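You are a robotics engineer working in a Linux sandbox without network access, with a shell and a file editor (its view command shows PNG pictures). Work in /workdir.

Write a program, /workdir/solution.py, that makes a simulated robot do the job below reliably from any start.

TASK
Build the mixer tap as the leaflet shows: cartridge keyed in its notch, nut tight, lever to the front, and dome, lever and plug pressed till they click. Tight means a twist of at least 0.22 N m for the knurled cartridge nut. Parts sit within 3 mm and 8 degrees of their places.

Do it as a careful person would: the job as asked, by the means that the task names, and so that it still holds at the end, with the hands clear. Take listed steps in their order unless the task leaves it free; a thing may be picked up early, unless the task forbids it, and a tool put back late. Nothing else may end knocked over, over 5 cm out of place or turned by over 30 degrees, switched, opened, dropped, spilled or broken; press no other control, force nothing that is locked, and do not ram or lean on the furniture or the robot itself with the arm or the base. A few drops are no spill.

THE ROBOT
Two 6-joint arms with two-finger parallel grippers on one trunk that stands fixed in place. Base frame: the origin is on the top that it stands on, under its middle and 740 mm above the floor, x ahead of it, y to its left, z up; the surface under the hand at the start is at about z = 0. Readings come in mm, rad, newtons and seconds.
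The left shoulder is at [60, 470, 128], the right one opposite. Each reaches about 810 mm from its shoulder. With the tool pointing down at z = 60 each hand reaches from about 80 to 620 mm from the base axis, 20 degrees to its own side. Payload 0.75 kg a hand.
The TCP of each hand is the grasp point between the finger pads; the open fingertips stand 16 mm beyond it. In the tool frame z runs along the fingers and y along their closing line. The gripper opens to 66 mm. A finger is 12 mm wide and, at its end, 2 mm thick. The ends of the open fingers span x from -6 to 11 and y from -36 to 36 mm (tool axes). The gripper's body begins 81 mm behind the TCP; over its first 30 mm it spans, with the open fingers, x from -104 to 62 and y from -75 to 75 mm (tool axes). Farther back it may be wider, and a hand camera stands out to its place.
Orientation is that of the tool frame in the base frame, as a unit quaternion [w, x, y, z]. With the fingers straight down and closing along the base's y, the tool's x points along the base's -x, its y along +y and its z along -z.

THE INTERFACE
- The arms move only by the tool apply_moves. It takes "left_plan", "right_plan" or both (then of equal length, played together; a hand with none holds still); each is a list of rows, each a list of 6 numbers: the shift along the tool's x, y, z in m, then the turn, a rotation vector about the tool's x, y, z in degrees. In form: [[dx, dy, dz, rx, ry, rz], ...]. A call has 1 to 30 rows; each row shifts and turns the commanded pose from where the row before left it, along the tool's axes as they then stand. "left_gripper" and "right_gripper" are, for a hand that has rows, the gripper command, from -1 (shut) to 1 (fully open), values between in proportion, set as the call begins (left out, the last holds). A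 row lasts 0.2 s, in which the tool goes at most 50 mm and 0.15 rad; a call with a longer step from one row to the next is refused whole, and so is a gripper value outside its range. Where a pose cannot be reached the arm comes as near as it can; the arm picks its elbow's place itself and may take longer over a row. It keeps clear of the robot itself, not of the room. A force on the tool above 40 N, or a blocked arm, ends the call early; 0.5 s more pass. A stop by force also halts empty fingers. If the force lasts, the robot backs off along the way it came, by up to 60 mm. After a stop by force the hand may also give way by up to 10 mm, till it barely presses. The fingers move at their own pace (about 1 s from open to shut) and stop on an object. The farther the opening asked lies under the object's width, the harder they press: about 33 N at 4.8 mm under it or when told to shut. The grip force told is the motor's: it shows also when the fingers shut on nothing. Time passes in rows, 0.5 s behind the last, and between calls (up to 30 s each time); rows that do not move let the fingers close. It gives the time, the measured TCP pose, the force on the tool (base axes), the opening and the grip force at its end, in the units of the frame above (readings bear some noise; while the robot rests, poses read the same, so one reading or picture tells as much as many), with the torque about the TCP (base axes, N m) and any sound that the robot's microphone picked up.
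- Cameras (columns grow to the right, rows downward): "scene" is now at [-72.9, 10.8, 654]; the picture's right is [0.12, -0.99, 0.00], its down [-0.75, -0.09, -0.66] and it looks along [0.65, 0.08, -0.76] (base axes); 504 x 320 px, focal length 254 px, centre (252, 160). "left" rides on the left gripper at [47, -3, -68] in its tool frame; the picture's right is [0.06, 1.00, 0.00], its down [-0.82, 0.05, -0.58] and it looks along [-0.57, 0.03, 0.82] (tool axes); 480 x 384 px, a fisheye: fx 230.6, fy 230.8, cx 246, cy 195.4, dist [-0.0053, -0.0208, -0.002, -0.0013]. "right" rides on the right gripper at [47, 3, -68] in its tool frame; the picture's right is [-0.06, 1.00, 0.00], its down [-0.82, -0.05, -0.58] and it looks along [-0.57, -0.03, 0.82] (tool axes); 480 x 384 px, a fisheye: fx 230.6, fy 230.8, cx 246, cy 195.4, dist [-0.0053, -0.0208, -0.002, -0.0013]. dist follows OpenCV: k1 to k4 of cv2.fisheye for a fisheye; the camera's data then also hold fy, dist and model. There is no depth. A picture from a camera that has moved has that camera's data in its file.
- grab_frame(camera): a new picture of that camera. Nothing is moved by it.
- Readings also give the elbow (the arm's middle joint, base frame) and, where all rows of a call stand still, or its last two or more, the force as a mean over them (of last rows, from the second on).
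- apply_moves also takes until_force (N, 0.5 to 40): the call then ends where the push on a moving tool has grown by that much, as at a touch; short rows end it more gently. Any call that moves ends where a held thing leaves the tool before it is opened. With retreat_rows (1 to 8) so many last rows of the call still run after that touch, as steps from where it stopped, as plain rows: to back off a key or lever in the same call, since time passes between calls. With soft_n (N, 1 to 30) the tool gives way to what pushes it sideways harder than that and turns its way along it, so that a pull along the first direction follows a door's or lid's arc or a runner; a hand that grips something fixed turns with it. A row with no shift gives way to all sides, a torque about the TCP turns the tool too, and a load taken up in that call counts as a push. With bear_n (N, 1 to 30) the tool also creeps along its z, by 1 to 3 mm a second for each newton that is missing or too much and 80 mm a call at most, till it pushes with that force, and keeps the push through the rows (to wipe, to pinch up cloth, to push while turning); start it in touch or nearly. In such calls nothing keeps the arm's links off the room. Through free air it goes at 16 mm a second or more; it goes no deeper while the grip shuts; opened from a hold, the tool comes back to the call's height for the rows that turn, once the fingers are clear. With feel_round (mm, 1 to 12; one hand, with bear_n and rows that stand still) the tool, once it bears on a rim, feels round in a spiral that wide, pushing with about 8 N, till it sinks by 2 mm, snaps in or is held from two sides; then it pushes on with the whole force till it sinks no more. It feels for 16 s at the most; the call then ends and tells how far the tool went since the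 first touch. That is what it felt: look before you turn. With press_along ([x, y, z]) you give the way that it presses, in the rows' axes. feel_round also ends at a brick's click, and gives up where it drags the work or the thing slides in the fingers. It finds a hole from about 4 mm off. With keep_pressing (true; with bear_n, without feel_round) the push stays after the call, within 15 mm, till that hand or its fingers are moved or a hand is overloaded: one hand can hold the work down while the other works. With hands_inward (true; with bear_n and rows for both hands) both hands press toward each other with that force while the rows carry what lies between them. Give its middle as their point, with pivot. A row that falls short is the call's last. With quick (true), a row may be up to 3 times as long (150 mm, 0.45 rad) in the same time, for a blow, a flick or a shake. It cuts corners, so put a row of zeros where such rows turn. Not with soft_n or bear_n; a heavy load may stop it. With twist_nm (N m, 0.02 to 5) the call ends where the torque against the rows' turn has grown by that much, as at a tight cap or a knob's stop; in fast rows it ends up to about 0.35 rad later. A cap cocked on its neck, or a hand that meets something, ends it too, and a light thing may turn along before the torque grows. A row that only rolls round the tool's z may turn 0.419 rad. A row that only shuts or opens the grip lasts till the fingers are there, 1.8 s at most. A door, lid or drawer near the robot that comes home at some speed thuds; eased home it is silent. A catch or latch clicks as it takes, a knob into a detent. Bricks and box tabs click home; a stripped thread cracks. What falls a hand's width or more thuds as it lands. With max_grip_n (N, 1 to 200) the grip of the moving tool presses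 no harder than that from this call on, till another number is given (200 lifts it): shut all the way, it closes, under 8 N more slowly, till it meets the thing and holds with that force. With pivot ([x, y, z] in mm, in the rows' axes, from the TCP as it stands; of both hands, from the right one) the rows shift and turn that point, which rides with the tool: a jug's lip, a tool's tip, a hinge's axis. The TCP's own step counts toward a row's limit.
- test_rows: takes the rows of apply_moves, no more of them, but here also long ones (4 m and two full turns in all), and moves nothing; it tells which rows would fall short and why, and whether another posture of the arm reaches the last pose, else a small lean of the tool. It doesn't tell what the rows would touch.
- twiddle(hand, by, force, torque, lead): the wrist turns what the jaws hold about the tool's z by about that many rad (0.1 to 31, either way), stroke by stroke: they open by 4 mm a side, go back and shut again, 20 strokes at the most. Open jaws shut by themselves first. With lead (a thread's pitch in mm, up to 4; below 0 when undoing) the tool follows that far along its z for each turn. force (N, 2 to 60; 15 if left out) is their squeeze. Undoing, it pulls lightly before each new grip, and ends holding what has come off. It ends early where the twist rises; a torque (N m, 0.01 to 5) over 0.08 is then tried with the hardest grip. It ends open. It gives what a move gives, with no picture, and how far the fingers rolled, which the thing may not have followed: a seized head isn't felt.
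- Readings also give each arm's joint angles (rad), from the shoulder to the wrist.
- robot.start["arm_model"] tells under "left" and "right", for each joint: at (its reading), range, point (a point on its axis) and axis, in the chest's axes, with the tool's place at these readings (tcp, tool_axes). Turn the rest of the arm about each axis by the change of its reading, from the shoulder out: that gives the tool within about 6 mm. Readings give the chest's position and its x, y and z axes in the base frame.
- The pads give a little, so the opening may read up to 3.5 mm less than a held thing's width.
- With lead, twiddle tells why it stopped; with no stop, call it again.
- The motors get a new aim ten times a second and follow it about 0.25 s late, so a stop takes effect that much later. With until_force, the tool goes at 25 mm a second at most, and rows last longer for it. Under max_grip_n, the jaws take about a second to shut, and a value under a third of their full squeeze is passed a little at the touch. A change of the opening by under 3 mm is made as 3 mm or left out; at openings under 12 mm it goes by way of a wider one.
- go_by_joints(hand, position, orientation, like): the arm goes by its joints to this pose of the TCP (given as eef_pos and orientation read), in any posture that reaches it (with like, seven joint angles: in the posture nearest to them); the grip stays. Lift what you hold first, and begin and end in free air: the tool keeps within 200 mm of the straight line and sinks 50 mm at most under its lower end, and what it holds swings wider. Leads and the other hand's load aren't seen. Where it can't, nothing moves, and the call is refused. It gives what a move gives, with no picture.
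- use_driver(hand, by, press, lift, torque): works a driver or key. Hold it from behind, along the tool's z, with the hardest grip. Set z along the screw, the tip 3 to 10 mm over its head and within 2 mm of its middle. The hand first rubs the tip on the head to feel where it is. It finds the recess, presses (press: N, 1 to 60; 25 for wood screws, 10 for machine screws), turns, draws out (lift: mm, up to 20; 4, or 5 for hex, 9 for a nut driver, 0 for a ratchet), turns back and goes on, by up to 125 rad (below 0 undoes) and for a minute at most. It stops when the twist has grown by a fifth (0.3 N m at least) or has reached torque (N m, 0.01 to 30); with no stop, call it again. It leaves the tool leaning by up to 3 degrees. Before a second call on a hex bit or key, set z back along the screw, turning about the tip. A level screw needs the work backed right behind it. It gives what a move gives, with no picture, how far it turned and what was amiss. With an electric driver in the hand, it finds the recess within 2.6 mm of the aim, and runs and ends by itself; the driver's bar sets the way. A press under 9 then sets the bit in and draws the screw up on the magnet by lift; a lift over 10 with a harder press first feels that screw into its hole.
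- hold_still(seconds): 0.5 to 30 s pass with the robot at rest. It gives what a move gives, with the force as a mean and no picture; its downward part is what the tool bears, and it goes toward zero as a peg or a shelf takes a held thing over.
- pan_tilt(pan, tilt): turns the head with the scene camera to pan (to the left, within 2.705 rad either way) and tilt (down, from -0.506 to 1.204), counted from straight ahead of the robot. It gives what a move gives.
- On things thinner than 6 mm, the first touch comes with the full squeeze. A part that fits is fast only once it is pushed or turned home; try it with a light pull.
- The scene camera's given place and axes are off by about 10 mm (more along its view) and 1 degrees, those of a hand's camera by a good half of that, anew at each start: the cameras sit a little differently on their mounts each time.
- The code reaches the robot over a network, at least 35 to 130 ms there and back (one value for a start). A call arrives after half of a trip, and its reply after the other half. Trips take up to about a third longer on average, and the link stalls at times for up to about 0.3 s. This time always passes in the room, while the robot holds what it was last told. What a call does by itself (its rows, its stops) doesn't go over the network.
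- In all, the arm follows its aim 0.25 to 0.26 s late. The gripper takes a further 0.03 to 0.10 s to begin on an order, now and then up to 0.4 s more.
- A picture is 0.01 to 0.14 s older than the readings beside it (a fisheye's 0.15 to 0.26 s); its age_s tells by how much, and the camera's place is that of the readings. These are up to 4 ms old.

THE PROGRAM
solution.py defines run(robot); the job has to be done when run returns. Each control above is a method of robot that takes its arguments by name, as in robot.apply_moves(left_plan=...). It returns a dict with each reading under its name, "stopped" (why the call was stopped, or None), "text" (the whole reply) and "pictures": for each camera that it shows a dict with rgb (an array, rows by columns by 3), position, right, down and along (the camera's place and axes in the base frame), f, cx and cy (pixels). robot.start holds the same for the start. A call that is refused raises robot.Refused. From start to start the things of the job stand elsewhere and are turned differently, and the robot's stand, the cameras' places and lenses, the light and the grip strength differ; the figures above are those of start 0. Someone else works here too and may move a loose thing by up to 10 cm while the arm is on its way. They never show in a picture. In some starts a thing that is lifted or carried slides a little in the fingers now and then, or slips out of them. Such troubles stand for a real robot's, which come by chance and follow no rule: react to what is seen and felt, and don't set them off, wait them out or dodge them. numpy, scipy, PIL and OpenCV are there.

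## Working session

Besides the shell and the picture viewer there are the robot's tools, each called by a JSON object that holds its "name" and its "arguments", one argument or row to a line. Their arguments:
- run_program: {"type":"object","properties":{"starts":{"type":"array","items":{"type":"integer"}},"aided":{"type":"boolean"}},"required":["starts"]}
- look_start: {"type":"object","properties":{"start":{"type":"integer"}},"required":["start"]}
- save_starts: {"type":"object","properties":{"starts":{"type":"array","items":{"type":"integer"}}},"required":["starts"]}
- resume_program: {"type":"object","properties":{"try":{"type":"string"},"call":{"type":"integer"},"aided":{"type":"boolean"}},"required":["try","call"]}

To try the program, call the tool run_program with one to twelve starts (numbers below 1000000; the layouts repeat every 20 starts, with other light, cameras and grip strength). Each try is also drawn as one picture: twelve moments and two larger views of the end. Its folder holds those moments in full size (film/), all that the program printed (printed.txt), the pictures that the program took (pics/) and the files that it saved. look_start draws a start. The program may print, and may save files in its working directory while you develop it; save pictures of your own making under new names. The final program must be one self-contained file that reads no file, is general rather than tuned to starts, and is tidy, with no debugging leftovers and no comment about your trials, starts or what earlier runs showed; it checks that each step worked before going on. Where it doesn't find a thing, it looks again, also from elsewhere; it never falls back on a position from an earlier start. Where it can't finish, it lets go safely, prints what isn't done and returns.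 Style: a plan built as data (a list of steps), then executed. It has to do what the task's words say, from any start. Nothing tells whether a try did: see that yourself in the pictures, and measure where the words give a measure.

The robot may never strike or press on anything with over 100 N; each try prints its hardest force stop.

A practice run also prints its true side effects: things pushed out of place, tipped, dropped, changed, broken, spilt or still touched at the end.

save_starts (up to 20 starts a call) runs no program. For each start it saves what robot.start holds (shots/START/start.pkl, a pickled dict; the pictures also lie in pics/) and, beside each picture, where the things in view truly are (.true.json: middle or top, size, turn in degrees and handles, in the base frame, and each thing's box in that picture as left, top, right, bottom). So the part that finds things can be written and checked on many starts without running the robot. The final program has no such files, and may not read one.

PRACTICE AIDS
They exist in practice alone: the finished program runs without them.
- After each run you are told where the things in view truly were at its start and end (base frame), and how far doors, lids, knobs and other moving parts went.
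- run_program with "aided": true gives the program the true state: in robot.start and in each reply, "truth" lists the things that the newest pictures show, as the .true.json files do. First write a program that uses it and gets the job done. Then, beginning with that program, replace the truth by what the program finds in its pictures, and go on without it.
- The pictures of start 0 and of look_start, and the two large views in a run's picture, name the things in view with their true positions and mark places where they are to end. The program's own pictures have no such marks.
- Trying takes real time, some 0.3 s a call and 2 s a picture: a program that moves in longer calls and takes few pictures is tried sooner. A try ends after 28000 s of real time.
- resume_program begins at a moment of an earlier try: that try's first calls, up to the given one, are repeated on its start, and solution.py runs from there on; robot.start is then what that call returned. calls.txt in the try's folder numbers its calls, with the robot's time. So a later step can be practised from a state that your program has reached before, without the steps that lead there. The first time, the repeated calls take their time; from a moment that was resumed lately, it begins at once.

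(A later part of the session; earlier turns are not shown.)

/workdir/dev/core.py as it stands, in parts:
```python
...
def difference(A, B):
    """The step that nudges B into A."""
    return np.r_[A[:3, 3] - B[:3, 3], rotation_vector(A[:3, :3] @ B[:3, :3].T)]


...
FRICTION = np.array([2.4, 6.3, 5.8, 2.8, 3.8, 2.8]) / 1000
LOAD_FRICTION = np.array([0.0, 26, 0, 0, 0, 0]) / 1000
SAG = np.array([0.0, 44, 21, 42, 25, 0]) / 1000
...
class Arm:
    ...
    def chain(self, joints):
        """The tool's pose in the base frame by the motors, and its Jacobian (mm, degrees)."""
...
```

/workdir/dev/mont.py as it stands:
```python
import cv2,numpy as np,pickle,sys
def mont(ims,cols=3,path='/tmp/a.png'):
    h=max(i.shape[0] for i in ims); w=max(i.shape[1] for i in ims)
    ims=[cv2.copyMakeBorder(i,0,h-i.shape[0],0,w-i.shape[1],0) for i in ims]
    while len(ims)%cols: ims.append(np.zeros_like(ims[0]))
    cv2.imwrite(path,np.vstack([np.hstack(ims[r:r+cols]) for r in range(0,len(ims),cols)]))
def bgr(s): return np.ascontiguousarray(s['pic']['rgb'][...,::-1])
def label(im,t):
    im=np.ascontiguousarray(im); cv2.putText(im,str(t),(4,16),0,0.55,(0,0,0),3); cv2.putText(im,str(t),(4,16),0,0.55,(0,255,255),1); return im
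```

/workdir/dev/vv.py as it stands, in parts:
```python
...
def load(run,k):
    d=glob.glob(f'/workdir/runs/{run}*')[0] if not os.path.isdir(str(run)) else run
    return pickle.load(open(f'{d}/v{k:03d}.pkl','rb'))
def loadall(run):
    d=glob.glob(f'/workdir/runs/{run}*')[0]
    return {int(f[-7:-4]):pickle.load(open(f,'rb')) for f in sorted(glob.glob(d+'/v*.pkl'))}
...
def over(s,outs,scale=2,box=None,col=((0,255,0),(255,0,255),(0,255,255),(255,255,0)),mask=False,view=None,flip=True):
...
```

{"name": "run_program", "arguments": {
  "starts": [3,4,6,11,12,16,17,19],
  "aided": true
}}

```text
start 3: the program ran to its end; ended at 51 s after 41 calls; force stops 0; side effects: none; picture: runs/029_start3/film.png
truly, at the start (base frame, mm): black base ring middle [245.0, 145.0, 26.0], turned -90.0 degrees; white slide ring middle [245.0, 240.0, 23.0], turned -90.0 degrees; white slide ring middle [330.0, 200.0, 23.0], turned -90.0 degrees; swivel spout middle [420.0, 187.0, 60.0], turned 90.0 degrees; blue tap cartridge middle [244.0, -116.0, 47.0], turned -55.0 degrees; knurled cartridge nut middle [245.0, -210.0, 22.0], turned -90.0 degrees; chrome dome middle [318.0, -103.0, 35.0], turned -108.0 degrees; tap lever middle [420.0, -93.0, 37.0], turned 0.0 degrees; red lever plug middle [330.0, -215.0, 19.0], turned -90.0 degrees; tap body middle [275.0, 10.0, 68.0], turned -90.0 degrees; tap parts board middle [330.0, 10.0, 28.0], turned -90.0 degrees; mixer tap leaflet middle [642.0, 113.0, 133.0], turned -90.0 degrees; folded blue t-shirt middle [391.0, -447.0, 29.0], turned -89.0 degrees; folded blue t-shirt middle [397.0, -443.0, 9.0], turned -91.0 degrees; blue work t-shirt middle [378.0, 479.0, 54.0], its own corners (two of the hem,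 then the upper outer ends) [[467.0, 449.0, 2.0], [418.0, 468.0, 1.0], [481.0, 540.0, 16.0], [451.0, 522.0, 5.0]], the middle of its top edge [349.0, 484.0, 98.0], 10% lying open
truly, at the end (base frame, mm): black base ring middle [245.0, 145.0, 26.0], turned -90.0 degrees; white slide ring middle [245.0, 240.0, 23.0], turned -90.0 degrees; white slide ring middle [330.0, 200.0, 23.0], turned -90.0 degrees; swivel spout middle [420.0, 187.0, 60.0], turned 90.0 degrees; blue tap cartridge middle [244.0, -116.0, 47.0], turned -55.0 degrees; knurled cartridge nut middle [245.0, -210.0, 22.0], turned -90.0 degrees; chrome dome middle [318.0, -103.0, 35.0], turned -108.0 degrees; tap lever middle [420.0, -93.0, 37.0], turned 0.0 degrees; red lever plug middle [330.0, -215.0, 19.0], turned -90.0 degrees; tap body middle [275.0, 10.0, 68.0], turned -90.0 degrees; tap parts board middle [330.0, 10.0, 28.0], turned -90.0 degrees; blue work t-shirt middle [378.0, 479.0, 54.0], its own corners (two of the hem, then the upper outer ends) [[467.0, 449.0, 2.0], [418.0, 468.0, 1.0], [481.0, 540.0, 16.0], [451.0, 522.0, 5.0]], the middle of its top edge [349.0, 484.0, 98.0], 10% lying open; mixer tap leaflet middle [642.0, 113.0, 133.0], turned -90.0 degrees; folded blue t-shirt middle [391.0, -447.0, 29.0], turned -89.0 degrees; folded blue t-shirt middle [397.0, -443.0, 9.0], turned -91.0 degrees

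start 4: the program ran to its end; ended at 53 s after 42 calls; force stops 0; side effects: none; picture: runs/029_start4/film.png
truly, at the start (base frame, mm): black base ring middle [245.0, 95.0, 26.0], turned -90.0 degrees; white slide ring middle [245.0, 190.0, 23.0], turned -90.0 degrees; white slide ring middle [330.0, 150.0, 23.0], turned -90.0 degrees; swivel spout middle [420.0, 137.0, 60.0], turned 90.0 degrees; blue tap cartridge middle [233.0, -144.0, 47.0], turned -167.0 degrees; knurled cartridge nut middle [245.0, -260.0, 22.0], turned -90.0 degrees; chrome dome middle [320.0, -158.0, 35.0], turned -52.0 degrees; tap lever middle [420.0, -143.0, 37.0], turned 0.0 degrees; red lever plug middle [335.0, -246.0, 19.0], turned 59.0 degrees; tap body middle [275.0, -40.0, 68.0], turned -90.0 degrees; tap parts board middle [330.0, -40.0, 28.0], turned -90.0 degrees; mixer tap leaflet middle [640.0, -6.0, 133.0], turned -88.0 degrees; folded blue t-shirt middle [391.0, -497.0, 29.0], turned -89.0 degrees; folded blue t-shirt middle [397.0, -493.0, 9.0], turned -91.0 degrees; blue work t-shirt middle [378.0, 429.0, 54.0], its own corners (two of the hem, then the upper outer ends) [[467.0, 399.0, 2.0], [418.0, 418.0, 1.0], [481.0, 490.0, 16.0], [451.0, 472.0, 5.0]], the middle of its top edge [348.0, 434.0, 98.0], 10% lying open
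truly, at the end (base frame, mm): black base ring middle [245.0, 95.0, 26.0], turned -90.0 degrees; white slide ring middle [245.0, 190.0, 23.0], turned -90.0 degrees; white slide ring middle [330.0, 150.0, 23.0], turned -90.0 degrees; swivel spout middle [420.0, 137.0, 60.0], turned 90.0 degrees; blue tap cartridge middle [233.0, -144.0, 47.0], turned -167.0 degrees; knurled cartridge nut middle [245.0, -260.0, 22.0], turned -90.0 degrees; chrome dome middle [320.0, -158.0, 35.0], turned -52.0 degrees; tap lever middle [420.0, -143.0, 37.0], turned 0.0 degrees; red lever plug middle [335.0, -246.0, 19.0], turned 59.0 degrees; tap body middle [275.0, -40.0, 68.0], turned -90.0 degrees; tap parts board middle [330.0, -40.0, 28.0], turned -90.0 degrees; blue work t-shirt middle [378.0, 429.0, 54.0], its own corners (two of the hem, then the upper outer ends) [[467.0, 399.0, 2.0], [418.0, 418.0, 1.0], [481.0, 490.0, 16.0], [451.0, 472.0, 5.0]], the middle of its top edge [348.0, 434.0, 98.0], 10% lying open; mixer tap leaflet middle [640.0, -6.0, 133.0], turned -88.0 degrees; folded blue t-shirt middle [391.0, -497.0, 29.0], turned -89.0 degrees; folded blue t-shirt middle [397.0, -493.0, 9.0], turned -91.0 degrees

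start 6: the program ran to its end; ended at 56 s after 42 calls; force stops 0; side effects: none; picture: runs/029_start6/film.png
truly, at the start (base frame, mm): black base ring middle [245.0, 145.0, 26.0], turned -90.0 degrees; white slide ring middle [245.0, 240.0, 23.0], turned -90.0 degrees; white slide ring middle [330.0, 200.0, 23.0], turned -90.0 degrees; swivel spout middle [425.0, 219.0, 52.0], turned -103.0 degrees; blue tap cartridge middle [244.0, -116.0, 47.0], turned -55.0 degrees; knurled cartridge nut middle [252.0, -218.0, 22.0], turned -166.0 degrees; chrome dome middle [330.0, -125.0, 35.0], turned -90.0 degrees; tap lever middle [420.0, -93.0, 38.0], turned 0.0 degrees; red lever plug middle [330.0, -215.0, 19.0], turned -90.0 degrees; tap body middle [275.0, 10.0, 68.0], turned -90.0 degrees; tap parts board middle [330.0, 10.0, 28.0], turned -90.0 degrees; mixer tap leaflet middle [615.0, -27.0, 133.0], turned -92.0 degrees; folded blue t-shirt middle [391.0, -447.0, 29.0], turned -89.0 degrees; blue work t-shirt middle [378.0, 479.0, 54.0], its own corners (two of the hem, then the upper outer ends) [[467.0, 449.0, 2.0], [418.0, 468.0, 1.0], [481.0, 540.0, 16.0], [451.0, 522.0, 5.0]], the middle of its top edge [349.0, 484.0, 98.0], 10% lying open; folded blue t-shirt middle [397.0, -443.0, 9.0], turned -91.0 degrees
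truly, at the end (base frame, mm): black base ring middle [245.0, 145.0, 26.0], turned -90.0 degrees; white slide ring middle [245.0, 240.0, 23.0], turned -90.0 degrees; white slide ring middle [330.0, 200.0, 23.0], turned -90.0 degrees; swivel spout middle [425.0, 219.0, 52.0], turned -103.0 degrees; blue tap cartridge middle [244.0, -116.0, 47.0], turned -55.0 degrees; knurled cartridge nut middle [252.0, -218.0, 22.0], turned -166.0 degrees; chrome dome middle [330.0, -125.0, 35.0], turned -90.0 degrees; tap lever middle [420.0, -93.0, 38.0], turned 0.0 degrees; red lever plug middle [330.0, -215.0, 19.0], turned -90.0 degrees; tap body middle [275.0, 10.0, 68.0], turned -90.0 degrees; tap parts board middle [330.0, 10.0, 28.0], turned -90.0 degrees; blue work t-shirt middle [378.0, 479.0, 54.0], its own corners (two of the hem, then the upper outer ends) [[467.0, 449.0, 2.0], [418.0, 468.0, 1.0], [481.0, 540.0, 16.0], [451.0, 522.0, 5.0]], the middle of its top edge [349.0, 484.0, 98.0], 10% lying open; mixer tap leaflet middle [615.0, -27.0, 133.0], turned -92.0 degrees; folded blue t-shirt middle [391.0, -447.0, 29.0], turned -89.0 degrees; folded blue t-shirt middle [397.0, -443.0, 9.0], turned -91.0 degrees

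start 11: the program ran to its end; ended at 53 s after 41 calls; force stops 0; side effects: none; picture: runs/029_start11/film.png
truly, at the start (base frame, mm): black base ring middle [245.0, 145.0, 26.0], turned -90.0 degrees; white slide ring middle [245.0, 240.0, 23.0], turned -90.0 degrees; white slide ring middle [330.0, 200.0, 23.0], turned -90.0 degrees; swivel spout middle [420.0, 187.0, 60.0], turned 90.0 degrees; blue tap cartridge middle [244.0, -116.0, 47.0], turned -55.0 degrees; knurled cartridge nut middle [245.0, -210.0, 22.0], turned -90.0 degrees; chrome dome middle [330.0, -125.0, 35.0], turned -90.0 degrees; tap lever middle [440.0, -57.0, 31.0], turned 157.0 degrees; red lever plug middle [330.0, -215.0, 19.0], turned -90.0 degrees; tap body middle [275.0, 10.0, 68.0], turned -90.0 degrees; tap parts board middle [330.0, 10.0, 28.0], turned -90.0 degrees; mixer tap leaflet middle [653.0, 28.0, 133.0], turned -94.0 degrees; blue work t-shirt middle [378.0, 479.0, 54.0], its own corners (two of the hem, then the upper outer ends) [[467.0, 449.0, 2.0], [418.0, 468.0, 1.0], [481.0, 540.0, 16.0], [451.0, 522.0, 5.0]], the middle of its top edge [349.0, 484.0, 98.0], 10% lying open; folded blue t-shirt middle [391.0, -447.0, 29.0], turned -89.0 degrees; folded blue t-shirt middle [397.0, -443.0, 9.0], turned -91.0 degrees
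truly, at the end (base frame, mm): black base ring middle [245.0, 145.0, 26.0], turned -90.0 degrees; white slide ring middle [245.0, 240.0, 23.0], turned -90.0 degrees; white slide ring middle [330.0, 200.0, 23.0], turned -90.0 degrees; swivel spout middle [420.0, 187.0, 60.0], turned 90.0 degrees; blue tap cartridge middle [244.0, -116.0, 47.0], turned -55.0 degrees; knurled cartridge nut middle [245.0, -210.0, 22.0], turned -90.0 degrees; chrome dome middle [330.0, -125.0, 35.0], turned -90.0 degrees; tap lever middle [440.0, -57.0, 31.0], turned 157.0 degrees; red lever plug middle [330.0, -215.0, 19.0], turned -90.0 degrees; tap body middle [275.0, 10.0, 68.0], turned -90.0 degrees; tap parts board middle [330.0, 10.0, 28.0], turned -90.0 degrees; blue work t-shirt middle [378.0, 479.0, 54.0], its own corners (two of the hem, then the upper outer ends) [[467.0, 449.0, 2.0], [418.0, 468.0, 1.0], [481.0, 540.0, 16.0], [451.0, 522.0, 5.0]], the middle of its top edge [349.0, 484.0, 98.0], 10% lying open; mixer tap leaflet middle [653.0, 28.0, 133.0], turned -94.0 degrees; folded blue t-shirt middle [391.0, -447.0, 29.0], turned -89.0 degrees; folded blue t-shirt middle [397.0, -443.0, 9.0], turned -91.0 degrees

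start 12: the program ran to its end; ended at 53 s after 42 calls; force stops 0; side effects: none; picture: runs/029_start12/film.png
truly, at the start (base frame, mm): black base ring middle [245.0, 195.0, 26.0], turned -90.0 degrees; white slide ring middle [245.0, 290.0, 23.0], turned -90.0 degrees; white slide ring middle [330.0, 250.0, 23.0], turned -90.0 degrees; swivel spout middle [420.0, 237.0, 60.0], turned 90.0 degrees; blue tap cartridge middle [244.0, -66.0, 47.0], turned -55.0 degrees; knurled cartridge nut middle [245.0, -160.0, 22.0], turned -90.0 degrees; chrome dome middle [330.0, -75.0, 35.0], turned -90.0 degrees; tap lever middle [420.0, -43.0, 37.0], turned 0.0 degrees; red lever plug middle [336.0, -159.0, 19.0], turned 77.0 degrees; tap body middle [275.0, 60.0, 68.0], turned -90.0 degrees; tap parts board middle [330.0, 60.0, 28.0], turned -90.0 degrees; mixer tap leaflet middle [591.0, 21.0, 133.0], turned -95.0 degrees; folded blue t-shirt middle [391.0, -397.0, 29.0], turned -89.0 degrees; folded blue t-shirt middle [397.0, -393.0, 9.0], turned -91.0 degrees; blue work t-shirt middle [378.0, 529.0, 54.0], its own corners (two of the hem, then the upper outer ends) [[467.0, 499.0, 2.0], [418.0, 518.0, 1.0], [481.0, 590.0, 16.0], [451.0, 572.0, 5.0]], the middle of its top edge [349.0, 534.0, 98.0], 10% lying open
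truly, at the end (base frame, mm): black base ring middle [245.0, 195.0, 26.0], turned -90.0 degrees; white slide ring middle [245.0, 290.0, 23.0], turned -90.0 degrees; white slide ring middle [330.0, 250.0, 23.0], turned -90.0 degrees; swivel spout middle [420.0, 237.0, 60.0], turned 90.0 degrees; blue tap cartridge middle [244.0, -66.0, 47.0], turned -55.0 degrees; knurled cartridge nut middle [245.0, -160.0, 22.0], turned -90.0 degrees; chrome dome middle [330.0, -75.0, 35.0], turned -90.0 degrees; tap lever middle [420.0, -43.0, 37.0], turned 0.0 degrees; red lever plug middle [336.0, -159.0, 19.0], turned 77.0 degrees; tap body middle [275.0, 60.0, 68.0], turned -90.0 degrees; tap parts board middle [330.0, 60.0, 28.0], turned -90.0 degrees; blue work t-shirt middle [378.0, 529.0, 54.0], its own corners (two of the hem, then the upper outer ends) [[467.0, 499.0, 2.0], [418.0, 518.0, 1.0], [481.0, 590.0, 16.0], [451.0, 572.0, 5.0]], the middle of its top edge [349.0, 534.0, 98.0], 10% lying open; mixer tap leaflet middle [591.0, 21.0, 133.0], turned -95.0 degrees; folded blue t-shirt middle [391.0, -397.0, 29.0], turned -89.0 degrees; folded blue t-shirt middle [397.0, -393.0, 9.0], turned -91.0 degrees

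start 16: the program ran to its end; ended at 52 s after 41 calls; force stops 0; side effects: none; picture: runs/029_start16/film.png
truly, at the start (base frame, mm): black base ring middle [245.0, 95.0, 26.0], turned -90.0 degrees; white slide ring middle [245.0, 190.0, 23.0], turned -90.0 degrees; white slide ring middle [330.0, 150.0, 23.0], turned -90.0 degrees; swivel spout middle [420.0, 137.0, 60.0], turned 90.0 degrees; blue tap cartridge middle [244.0, -166.0, 47.0], turned -55.0 degrees; knurled cartridge nut middle [245.0, -260.0, 22.0], turned -90.0 degrees; chrome dome middle [330.0, -175.0, 35.0], turned -90.0 degrees; tap lever middle [420.0, -125.0, 31.0], turned -159.0 degrees; red lever plug middle [324.0, -280.0, 19.0], turned 50.0 degrees; tap body middle [275.0, -40.0, 68.0], turned -90.0 degrees; tap parts board middle [330.0, -40.0, 28.0], turned -90.0 degrees; mixer tap leaflet middle [636.0, 37.0, 133.0], turned -82.0 degrees; blue work t-shirt middle [378.0, 429.0, 54.0], its own corners (two of the hem, then the upper outer ends) [[467.0, 399.0, 2.0], [418.0, 418.0, 1.0], [481.0, 490.0, 16.0], [451.0, 472.0, 5.0]], the middle of its top edge [348.0, 434.0, 98.0], 10% lying open; folded blue t-shirt middle [391.0, -497.0, 29.0], turned -89.0 degrees; folded blue t-shirt middle [397.0, -493.0, 9.0], turned -91.0 degrees
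truly, at the end (base frame, mm): black base ring middle [245.0, 95.0, 26.0], turned -90.0 degrees; white slide ring middle [245.0, 190.0, 23.0], turned -90.0 degrees; white slide ring middle [330.0, 150.0, 23.0], turned -90.0 degrees; swivel spout middle [420.0, 137.0, 60.0], turned 90.0 degrees; blue tap cartridge middle [244.0, -166.0, 47.0], turned -55.0 degrees; knurled cartridge nut middle [245.0, -260.0, 22.0], turned -90.0 degrees; chrome dome middle [330.0, -175.0, 35.0], turned -90.0 degrees; tap lever middle [420.0, -125.0, 31.0], turned -159.0 degrees; red lever plug middle [324.0, -280.0, 19.0], turned 50.0 degrees; tap body middle [275.0, -40.0, 68.0], turned -90.0 degrees; tap parts board middle [330.0, -40.0, 28.0], turned -90.0 degrees; blue work t-shirt middle [378.0, 429.0, 54.0], its own corners (two of the hem, then the upper outer ends) [[467.0, 399.0, 2.0], [418.0, 418.0, 1.0], [481.0, 490.0, 16.0], [451.0, 472.0, 5.0]], the middle of its top edge [348.0, 434.0, 98.0], 10% lying open; mixer tap leaflet middle [636.0, 37.0, 133.0], turned -82.0 degrees; folded blue t-shirt middle [391.0, -497.0, 29.0], turned -89.0 degrees; folded blue t-shirt middle [397.0, -493.0, 9.0], turned -91.0 degrees

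start 17: the program ran to its end; ended at 51 s after 42 calls; force stops 0; side effects: none; picture: runs/029_start17/film.png
truly, at the start (base frame, mm): black base ring middle [245.0, 145.0, 26.0], turned -90.0 degrees; white slide ring middle [245.0, 240.0, 23.0], turned -90.0 degrees; white slide ring middle [330.0, 200.0, 23.0], turned -90.0 degrees; swivel spout middle [434.0, 164.0, 57.0], turned -103.0 degrees; blue tap cartridge middle [244.0, -116.0, 47.0], turned -55.0 degrees; knurled cartridge nut middle [245.0, -210.0, 22.0], turned -90.0 degrees; chrome dome middle [348.0, -133.0, 35.0], turned -180.0 degrees; tap lever middle [420.0, -93.0, 37.0], turned 0.0 degrees; red lever plug middle [330.0, -215.0, 19.0], turned -90.0 degrees; tap body middle [275.0, 10.0, 68.0], turned -90.0 degrees; tap parts board middle [330.0, 10.0, 28.0], turned -90.0 degrees; mixer tap leaflet middle [613.0, -8.0, 133.0], turned -90.0 degrees; folded blue t-shirt middle [391.0, -447.0, 29.0], turned -89.0 degrees; folded blue t-shirt middle [397.0, -443.0, 9.0], turned -91.0 degrees; blue work t-shirt middle [378.0, 479.0, 54.0], its own corners (two of the hem, then the upper outer ends) [[467.0, 449.0, 2.0], [418.0, 468.0, 1.0], [481.0, 540.0, 16.0], [451.0, 522.0, 5.0]], the middle of its top edge [349.0, 484.0, 98.0], 10% lying open
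truly, at the end (base frame, mm): black base ring middle [245.0, 145.0, 26.0], turned -90.0 degrees; white slide ring middle [245.0, 240.0, 23.0], turned -90.0 degrees; white slide ring middle [330.0, 200.0, 23.0], turned -90.0 degrees; swivel spout middle [434.0, 164.0, 57.0], turned -103.0 degrees; blue tap cartridge middle [244.0, -116.0, 47.0], turned -55.0 degrees; knurled cartridge nut middle [245.0, -210.0, 22.0], turned -90.0 degrees; chrome dome middle [348.0, -133.0, 35.0], turned -180.0 degrees; tap lever middle [420.0, -93.0, 37.0], turned 0.0 degrees; red lever plug middle [330.0, -215.0, 19.0], turned -90.0 degrees; tap body middle [275.0, 10.0, 68.0], turned -90.0 degrees; tap parts board middle [330.0, 10.0, 28.0], turned -90.0 degrees; blue work t-shirt middle [378.0, 479.0, 54.0], its own corners (two of the hem, then the upper outer ends) [[467.0, 449.0, 2.0], [418.0, 468.0, 1.0], [481.0, 540.0, 16.0], [451.0, 522.0, 5.0]], the middle of its top edge [349.0, 484.0, 98.0], 10% lying open; mixer tap leaflet middle [613.0, -8.0, 133.0], turned -90.0 degrees; folded blue t-shirt middle [391.0, -447.0, 29.0], turned -89.0 degrees; folded blue t-shirt middle [397.0, -443.0, 9.0], turned -91.0 degrees

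start 19: the program ran to its end; ended at 54 s after 42 calls; force stops 0; side effects: none; picture: runs/029_start19/film.png
truly, at the start (base frame, mm): black base ring middle [245.0, 145.0, 26.0], turned -90.0 degrees; white slide ring middle [245.0, 240.0, 23.0], turned -90.0 degrees; white slide ring middle [330.0, 200.0, 23.0], turned -90.0 degrees; swivel spout middle [420.0, 187.0, 60.0], turned 90.0 degrees; blue tap cartridge middle [259.0, -135.0, 47.0], turned -89.0 degrees; knurled cartridge nut middle [245.0, -210.0, 22.0], turned -90.0 degrees; chrome dome middle [330.0, -125.0, 35.0], turned -90.0 degrees; tap lever middle [420.0, -93.0, 37.0], turned 0.0 degrees; red lever plug middle [317.0, -218.0, 19.0], turned 37.0 degrees; tap body middle [275.0, 10.0, 68.0], turned -90.0 degrees; tap parts board middle [330.0, 10.0, 28.0], turned -90.0 degrees; mixer tap leaflet middle [636.0, 42.0, 133.0], turned -94.0 degrees; folded blue t-shirt middle [391.0, -447.0, 29.0], turned -89.0 degrees; blue work t-shirt middle [378.0, 479.0, 54.0], its own corners (two of the hem, then the upper outer ends) [[467.0, 449.0, 2.0], [418.0, 468.0, 1.0], [481.0, 540.0, 16.0], [451.0, 522.0, 5.0]], the middle of its top edge [349.0, 484.0, 98.0], 10% lying open; folded blue t-shirt middle [397.0, -443.0, 9.0], turned -91.0 degrees
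truly, at the end (base frame, mm): black base ring middle [245.0, 145.0, 26.0], turned -90.0 degrees; white slide ring middle [245.0, 240.0, 23.0], turned -90.0 degrees; white slide ring middle [330.0, 200.0, 23.0], turned -90.0 degrees; swivel spout middle [420.0, 187.0, 60.0], turned 90.0 degrees; blue tap cartridge middle [259.0, -135.0, 47.0], turned -89.0 degrees; knurled cartridge nut middle [245.0, -210.0, 22.0], turned -90.0 degrees; chrome dome middle [330.0, -125.0, 35.0], turned -90.0 degrees; tap lever middle [420.0, -93.0, 37.0], turned 0.0 degrees; red lever plug middle [317.0, -218.0, 19.0], turned 37.0 degrees; tap body middle [275.0, 10.0, 68.0], turned -90.0 degrees; tap parts board middle [330.0, 10.0, 28.0], turned -90.0 degrees; blue work t-shirt middle [378.0, 479.0, 54.0], its own corners (two of the hem, then the upper outer ends) [[467.0, 449.0, 2.0], [418.0, 468.0, 1.0], [481.0, 540.0, 16.0], [451.0, 522.0, 5.0]], the middle of its top edge [349.0, 484.0, 98.0], 10% lying open; mixer tap leaflet middle [636.0, 42.0, 133.0], turned -94.0 degrees; folded blue t-shirt middle [391.0, -447.0, 29.0], turned -89.0 degrees; folded blue t-shirt middle [397.0, -443.0, 9.0], turned -91.0 degrees
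```

```bash
cd /workdir; grep -hv route runs/029_start4/log.txt | cut -c1-150; for s in 3 6 11 12 16 17 19; do echo $s $(grep look runs/029_start$s/log.txt | sed -E 's/.*(start|survey) (\(.*\)|False).*/\2/' | tr '\n' ' '); done; cat runs/029_start*/log.txt | python3 -c "
import sys,re,numpy as np
np.set_printoptions(precision=2,suppress=True)
M={}
for l in sys.stdin:
    m=re.search(r'(miss|small -?\d+) \[([^\]]*)\]',l)
    if m: M.setdefault(m[1],[]).append([float(x) for x in m[2].split()])
for k,v in M.items(): print(k,np.sqrt(np.mean(np.square(v),0)),np.mean(v,0))
"; cd dev; cat > /tmp/s.py <<'EOF'
import sys; sys.path.insert(0,'/workdir/dev')
from vv import *
S=loadall('029_start17')
mont([over(s,[],1) for k,s in S.items()],4,'/tmp/a.png')
EOF
python3 /tmp/s.py
```

```text
[1 0s] look 1 start (149, 0.87) [ 8.29 14.65  5.12  0.85  1.53  2.44]
[3 2s] look 2 start (159, 0.9) [ 2.03 14.02 -0.09  1.83 -1.43  0.77]
[8 12s]    miss [ 0.25  0.46  0.04 -0.1  -0.1   0.1 ] [-0.27 -0.02  0.76 -0.14 -0.05  0.05]
[9 12s] look 3 survey (165, 0.84) [ 1.49  0.11  0.17 -0.09  0.22  0.09]
[11 16s]    miss [-0.68  0.38 -0.73  0.06  0.11  0.06] [ 0.03 -0.4  -0.24 -0.14 -0.   -0.08]
[12 16s] look 4 survey (73, 0.66) [-0.53 -0.89 -0.23 -0.11  0.03 -0.04]
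[13 19s]    miss [ 0.31  1.25  0.87 -0.05 -0.11  0.15] [ 0.26  0.48  0.38 -0.18 -0.08  0.02]
[14 19s] look 5 survey (128, 0.78) [ 0.63 -0.49  0.23  0.35 -0.07  0.11]
[15 21s]    miss [ 0.77 -0.38  0.4  -0.15  0.11  0.02] [ 0.81  0.22  0.65 -0.28 -0.01  0.04]
[16 21s] look 6 survey (124, 0.71) [ 0.13  1.   -0.13 -0.04  0.27 -0.17]
[17 23s]    miss [ 0.23 -0.69  0.41 -0.13  0.02 -0.02] [ 0.97 -0.26  0.94 -0.37  0.01  0.03]
[18 23s] look 7 survey (180, 0.77) [ 1.16  0.01 -0.41 -0.26 -0.    0.03]
[19 24s]    small -10 [ 0.64  1.26  0.59  0.28 -0.24 -0.05] [ 1.43  0.62  1.36 -0.17 -0.16 -0.  ]
[20 25s]    small -5 [-1.    0.14 -2.68  0.04  0.33 -0.03] [ 0.72  0.73 -0.54 -0.14  0.07 -0.03]
[21 26s]    small -3 [ 0.03 -0.09  2.43 -0.04 -0.05  0.02] [ 0.75  0.66  1.17 -0.17  0.03 -0.01]
[22 27s]    small 3 [ 0.12 -0.03  2.98  0.01 -0.04  0.01] [ 0.84  0.63  3.26 -0.17  0.01  0.01]
[23 28s]    small -8 [-0.07  0.09 -4.41  0.05 -0.01  0.12] [ 0.78  0.71  0.17 -0.14  0.    0.08]
[26 36s]    miss [ 0.05 -0.26 -1.43 -0.35  0.09 -0.17] [-0.62 -0.03 -0.51 -0.15 -0.05 -0.01]
[27 36s] look 8 survey (167, 0.89) [-0.21 -0.89 -0.38 -0.04 -0.14  0.02]
[29 39s]    miss [-0.52 -0.89 -2.32 -0.08  0.35  0.07] [-0.14 -0.66 -0.33  0.09  0.06 -0.1 ]
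[30 39s] look 9 survey (79, 0.73) [-0.66 -1.27  0.16 -0.14  0.06  0.07]
[32 43s]    miss [ 0.37  0.69  1.75  0.03 -0.13 -0.02] [-0.31 -0.25  0.48  0.07 -0.03  0.07]
[33 43s] look 10 survey (135, 0.82) [-0.72  0.23 -0.6   0.25 -0.09  0.05]
[34 45s]    miss [ 0.8   1.03  0.76  0.31 -0.11 -0.17] [ 0.26  0.47  0.99  0.28 -0.11 -0.05]
[35 45s] look 11 survey (133, 0.8) [ 0.81 -0.36 -0.49 -0.09 -0.01 -0.02]
[36 48s]    miss [-0.96 -0.69 -1.7  -0.57  0.14  0.07] [-0.41 -0.02 -0.15 -0.12 -0.02 -0.  ]
[37 48s] look 12 survey (174, 0.8) [ 0.26  0.09  0.11  0.13 -0.08 -0.08]
[38 49s]    small -10 [-0.25 -1.07  0.09  0.08  0.12  0.08] [-0.59 -0.77 -0.09 -0.06  0.07  0.05]
[39 50s]    small -5 [0.81 0.28 0.24 0.13 0.02 0.03] [-0.04 -0.56  0.07  0.03  0.09  0.07]
[40 51s]    small -3 [-0.62  0.48 -0.73 -0.01 -0.12  0.14] [-0.45 -0.23 -0.44  0.03  0.    0.17]
[41 52s]    small 3 [ 0.23  0.65  1.78  0.28  0.   -0.19] [-0.29  0.22  0.78  0.22  0.    0.04]
[42 53s]    small -8 [ 0.21 -0.12  0.46 -0.3  -0.19  0.06] [-0.14  0.13  1.12  0.01 -0.13  0.08]
3 (102, 0.78) (157, 0.86) (131, 0.77) (48, 0.57) (118, 0.72) (110, 0.68) (166, 0.8) (165, 0.87) (70, 0.65) (125, 0.77) (114, 0.69) (177, 0.81)
6 (125, 0.78) (128, 0.9) (159, 0.81) (81, 0.75) (134, 0.82) (129, 0.77) (166, 0.74) (142, 0.87) (79, 0.81) (139, 0.81) (120, 0.75) (165, 0.78)
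11 (98, 0.78) (148, 0.79) (134, 0.81) (65, 0.65) (113, 0.7) (118, 0.72) (172, 0.82) (174, 0.89) (66, 0.63) (124, 0.76) (133, 0.77) (187, 0.82)
12 (188, 0.9) (132, 0.9) (160, 0.83) (75, 0.69) (130, 0.8) (117, 0.68) (181, 0.8) (147, 0.88) (74, 0.73) (139, 0.83) (133, 0.77) (181, 0.82)
16 (92, 0.76) (178, 0.93) (163, 0.86) (64, 0.61) (132, 0.77) (133, 0.75) (191, 0.83) (153, 0.91) (69, 0.69) (138, 0.8) (142, 0.8) (191, 0.84)
17 (105, 0.78) (122, 0.86) (153, 0.79) (61, 0.57) (107, 0.66) (126, 0.73) (160, 0.7) (154, 0.81) (72, 0.66) (112, 0.69) (111, 0.65) (168, 0.76)
19 (106, 0.79) (168, 0.82) (133, 0.81) (67, 0.64) (126, 0.76) (134, 0.78) (177, 0.79) (167, 0.86) (80, 0.74) (129, 0.8) (137, 0.81) (184, 0.82)
miss [1.05 1.05 1.45 0.23 0.2  0.17] [-0.27 -0.11 -0.57 -0.02  0.06  0.02]
small -10 [0.8  0.84 1.23 0.16 0.15 0.16] [ 0.13 -0.06 -0.14  0.04 -0.05  0.09]
small -5 [0.59 0.45 1.49 0.14 0.13 0.12] [ 0.03  0.2  -0.19 -0.01  0.02 -0.03]
small -3 [0.55 0.43 1.72 0.16 0.1  0.1 ] [-0.06  0.11  0.39  0.05  0.02 -0.05]
small 3 [0.83 0.77 1.4  0.22 0.19 0.17] [ 0.64  0.06  0.58 -0.   -0.15  0.01]
small -8 [0.53 0.92 1.63 0.22 0.17 0.15] [-0.24  0.09 -0.86  0.05  0.08  0.03]
```

View /tmp/a.png

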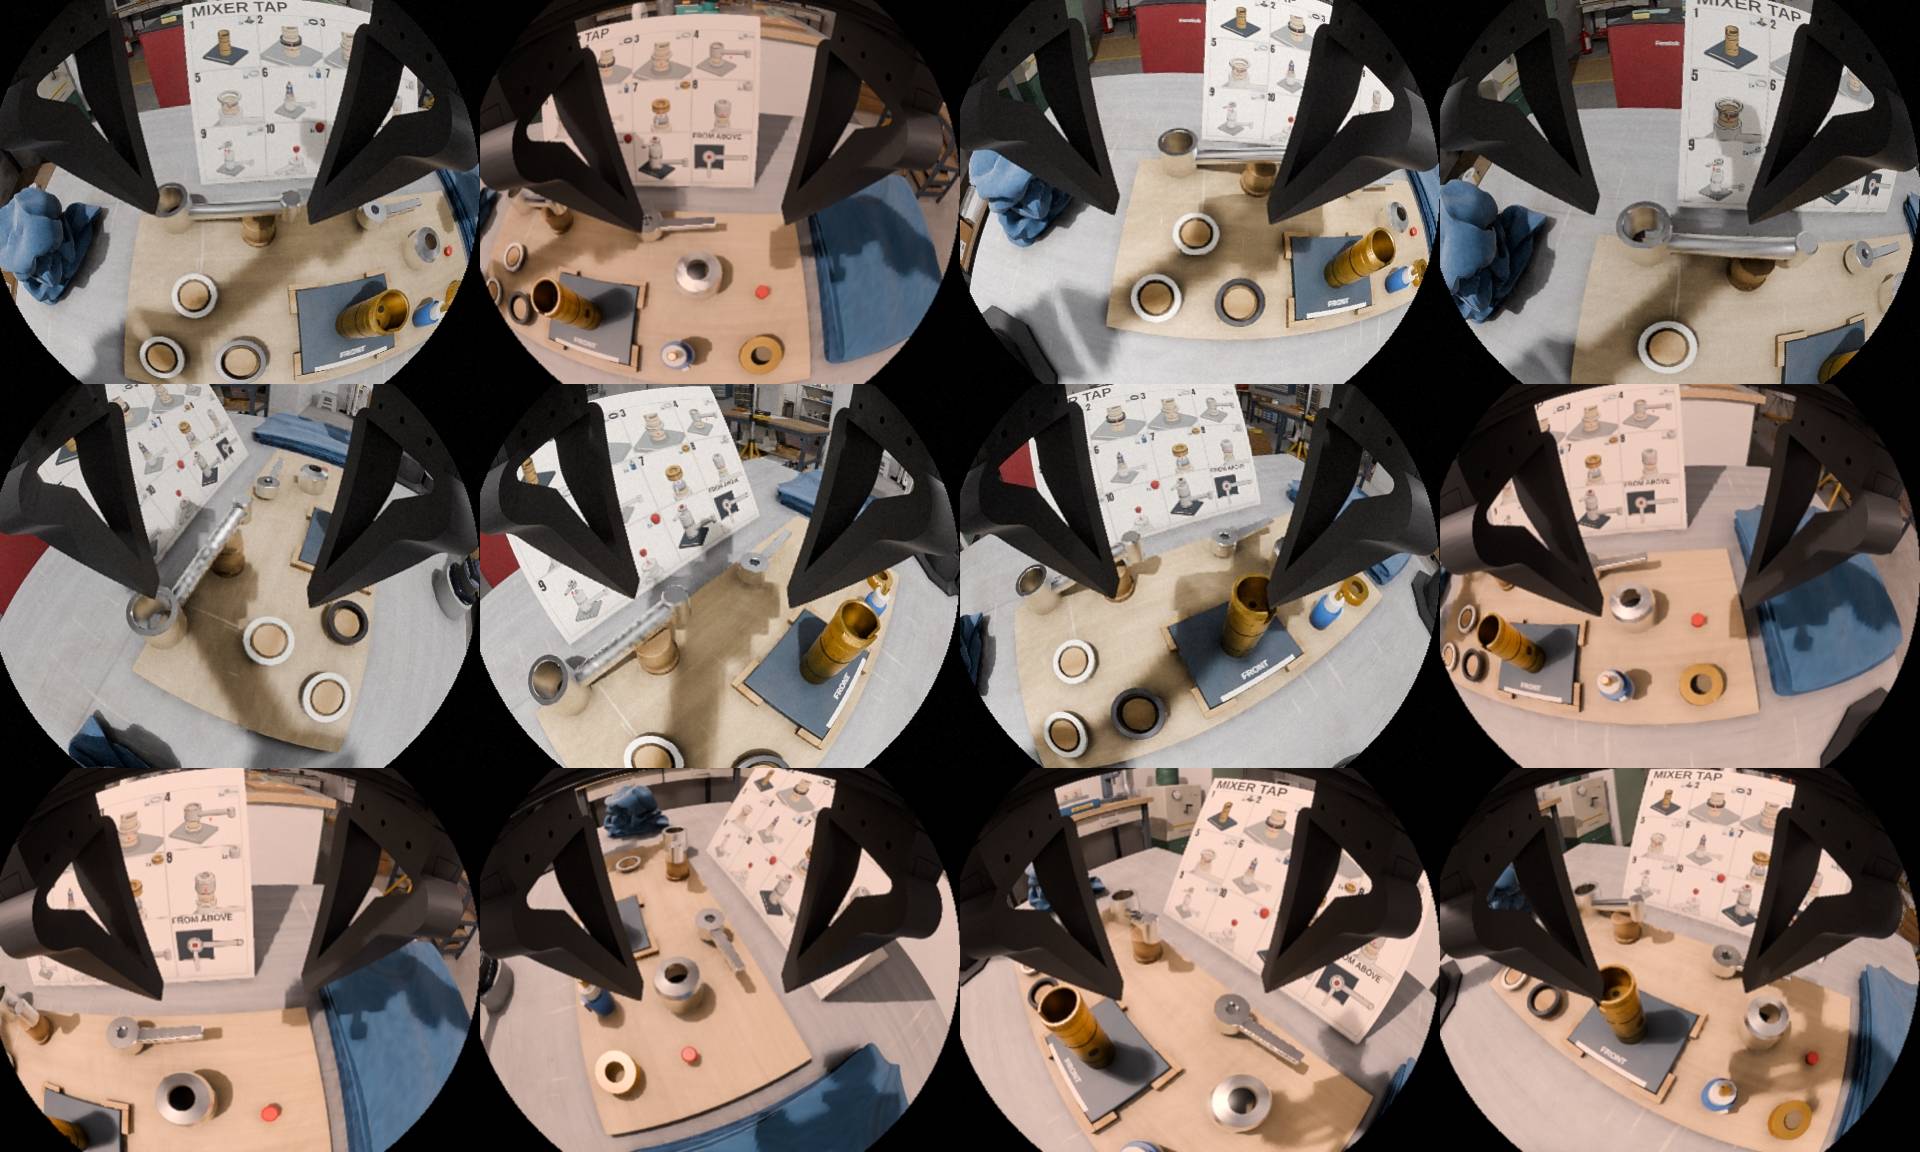

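```bash
cd /workdir/dev; cat > /tmp/j.py <<'EOF'
import sys; sys.path.insert(0,'/workdir/dev')
from core import *
import pickle
np.set_printoptions(precision=2,suppress=True,linewidth=220)
DATA=[pickle.load(open(f'/workdir/runs/028_start{st}/fric.pkl','rb')) for st in (0,1,2)]
def test(sd_d,sd_h,L,Lh,w,verbose=False):
    E={}
    for data,arms in DATA:
      for arm in arms:
        D=[d for d in data if d[0]==arm.side and d[1]!='sync']
        P0=np.diag(np.r_[sd_d*np.array([1,1,1.2,.17,.17,.17]),sd_h*np.array([.7,1.6,1.2,.7,.9,.8])/1000]**2);P=P0.copy();x=np.zeros(12);prev=None
        for i in range(0,len(D),7):
            g=D[i:i+7];s0=np.sign(g[2][2]-g[1][2])
            for k in range(1,7):
                c,q=g[k][2],g[k][3];s=s0*(1 if k<4 else -1);T,J=arm.chain(q);lv=J[2]/1000;Ji=np.linalg.inv(J)
                if prev is not None:
                    dist=np.linalg.norm(difference(T,prev)*[1,1,1,3,3,3]);f=np.r_[[np.exp(-(dist+3)/L)]*6,[np.exp(-dist/Lh)]*6]
                    x=x*f;P=P*np.outer(f,f)+P0*(1-f*f)
                prev=T
                H=np.c_[Ji,np.diag(s)];r=(c-q)-s*(FRICTION+LOAD_FRICTION*abs(lv))-SAG*lv-H@x
                E.setdefault(k,[]).append(J@r)
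                R=Ji@np.diag((w*np.array([1,1,1.2,.3,.3,.3]))**2)@Ji.T
                K=P@H.T@np.linalg.inv(H@P@H.T+R);x=x+K@r;P=P-K@H@P
    out={k:np.sqrt(np.mean(np.square(v),0))[:3] for k,v in E.items()}
    print(sd_d,sd_h,L,Lh,w,*out.values())
test(1e-3,1e-3,100,100,.4)
test(1,1e-3,100,100,.4)
test(1,1e-3,1000,100,.4)
for h in (1,2):
  for L in (100,500):
    for Lh in (200,3000): test(1,h,L,Lh,.4)
EOF
python3 /tmp/j.py
```

```text
0.001 0.001 100 100 0.4 [0.87 1.01 1.2 ] [0.93 0.84 1.22] [0.82 0.84 1.24] [1.02 1.1  1.36] [0.88 0.93 1.36] [0.85 0.85 1.24]
1 0.001 100 100 0.4 [0.85 0.99 1.23] [0.47 0.42 0.78] [0.48 0.52 0.74] [1.   1.08 1.4 ] [0.52 0.52 0.9 ] [0.49 0.52 0.75]
1 0.001 1000 100 0.4 [0.89 0.99 1.47] [0.51 0.45 0.84] [0.49 0.55 0.78] [1.08 1.15 1.49] [0.62 0.66 1.16] [0.56 0.54 0.9 ]
1 1 100 200 0.4 [0.84 0.97 1.22] [0.46 0.42 0.8 ] [0.48 0.52 0.74] [0.98 1.05 1.3 ] [0.53 0.51 0.89] [0.49 0.53 0.77]
1 1 100 3000 0.4 [0.82 0.96 1.27] [0.46 0.41 0.8 ] [0.48 0.53 0.74] [1.   1.06 1.27] [0.52 0.5  0.89] [0.49 0.53 0.77]
1 1 500 200 0.4 [0.83 0.94 1.35] [0.46 0.43 0.8 ] [0.5  0.54 0.76] [1.02 1.1  1.37] [0.53 0.51 0.94] [0.52 0.54 0.82]
1 1 500 3000 0.4 [0.81 0.92 1.44] [0.46 0.42 0.81] [0.49 0.55 0.77] [1.06 1.11 1.37] [0.53 0.52 0.97] [0.51 0.53 0.83]
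1 2 100 200 0.4 [0.84 0.97 1.24] [0.46 0.43 0.82] [0.49 0.53 0.73] [0.98 1.08 1.41] [0.54 0.52 0.89] [0.49 0.54 0.77]
1 2 100 3000 0.4 [0.82 0.96 1.3 ] [0.46 0.42 0.81] [0.48 0.53 0.74] [1.   1.07 1.32] [0.53 0.51 0.89] [0.49 0.53 0.78]
1 2 500 200 0.4 [0.84 0.93 1.34] [0.45 0.44 0.81] [0.5  0.55 0.75] [1.01 1.13 1.5 ] [0.54 0.52 0.92] [0.52 0.56 0.8 ]
1 2 500 3000 0.4 [0.81 0.92 1.46] [0.45 0.43 0.81] [0.5  0.55 0.77] [1.06 1.11 1.45] [0.54 0.51 0.94] [0.52 0.55 0.83]
```

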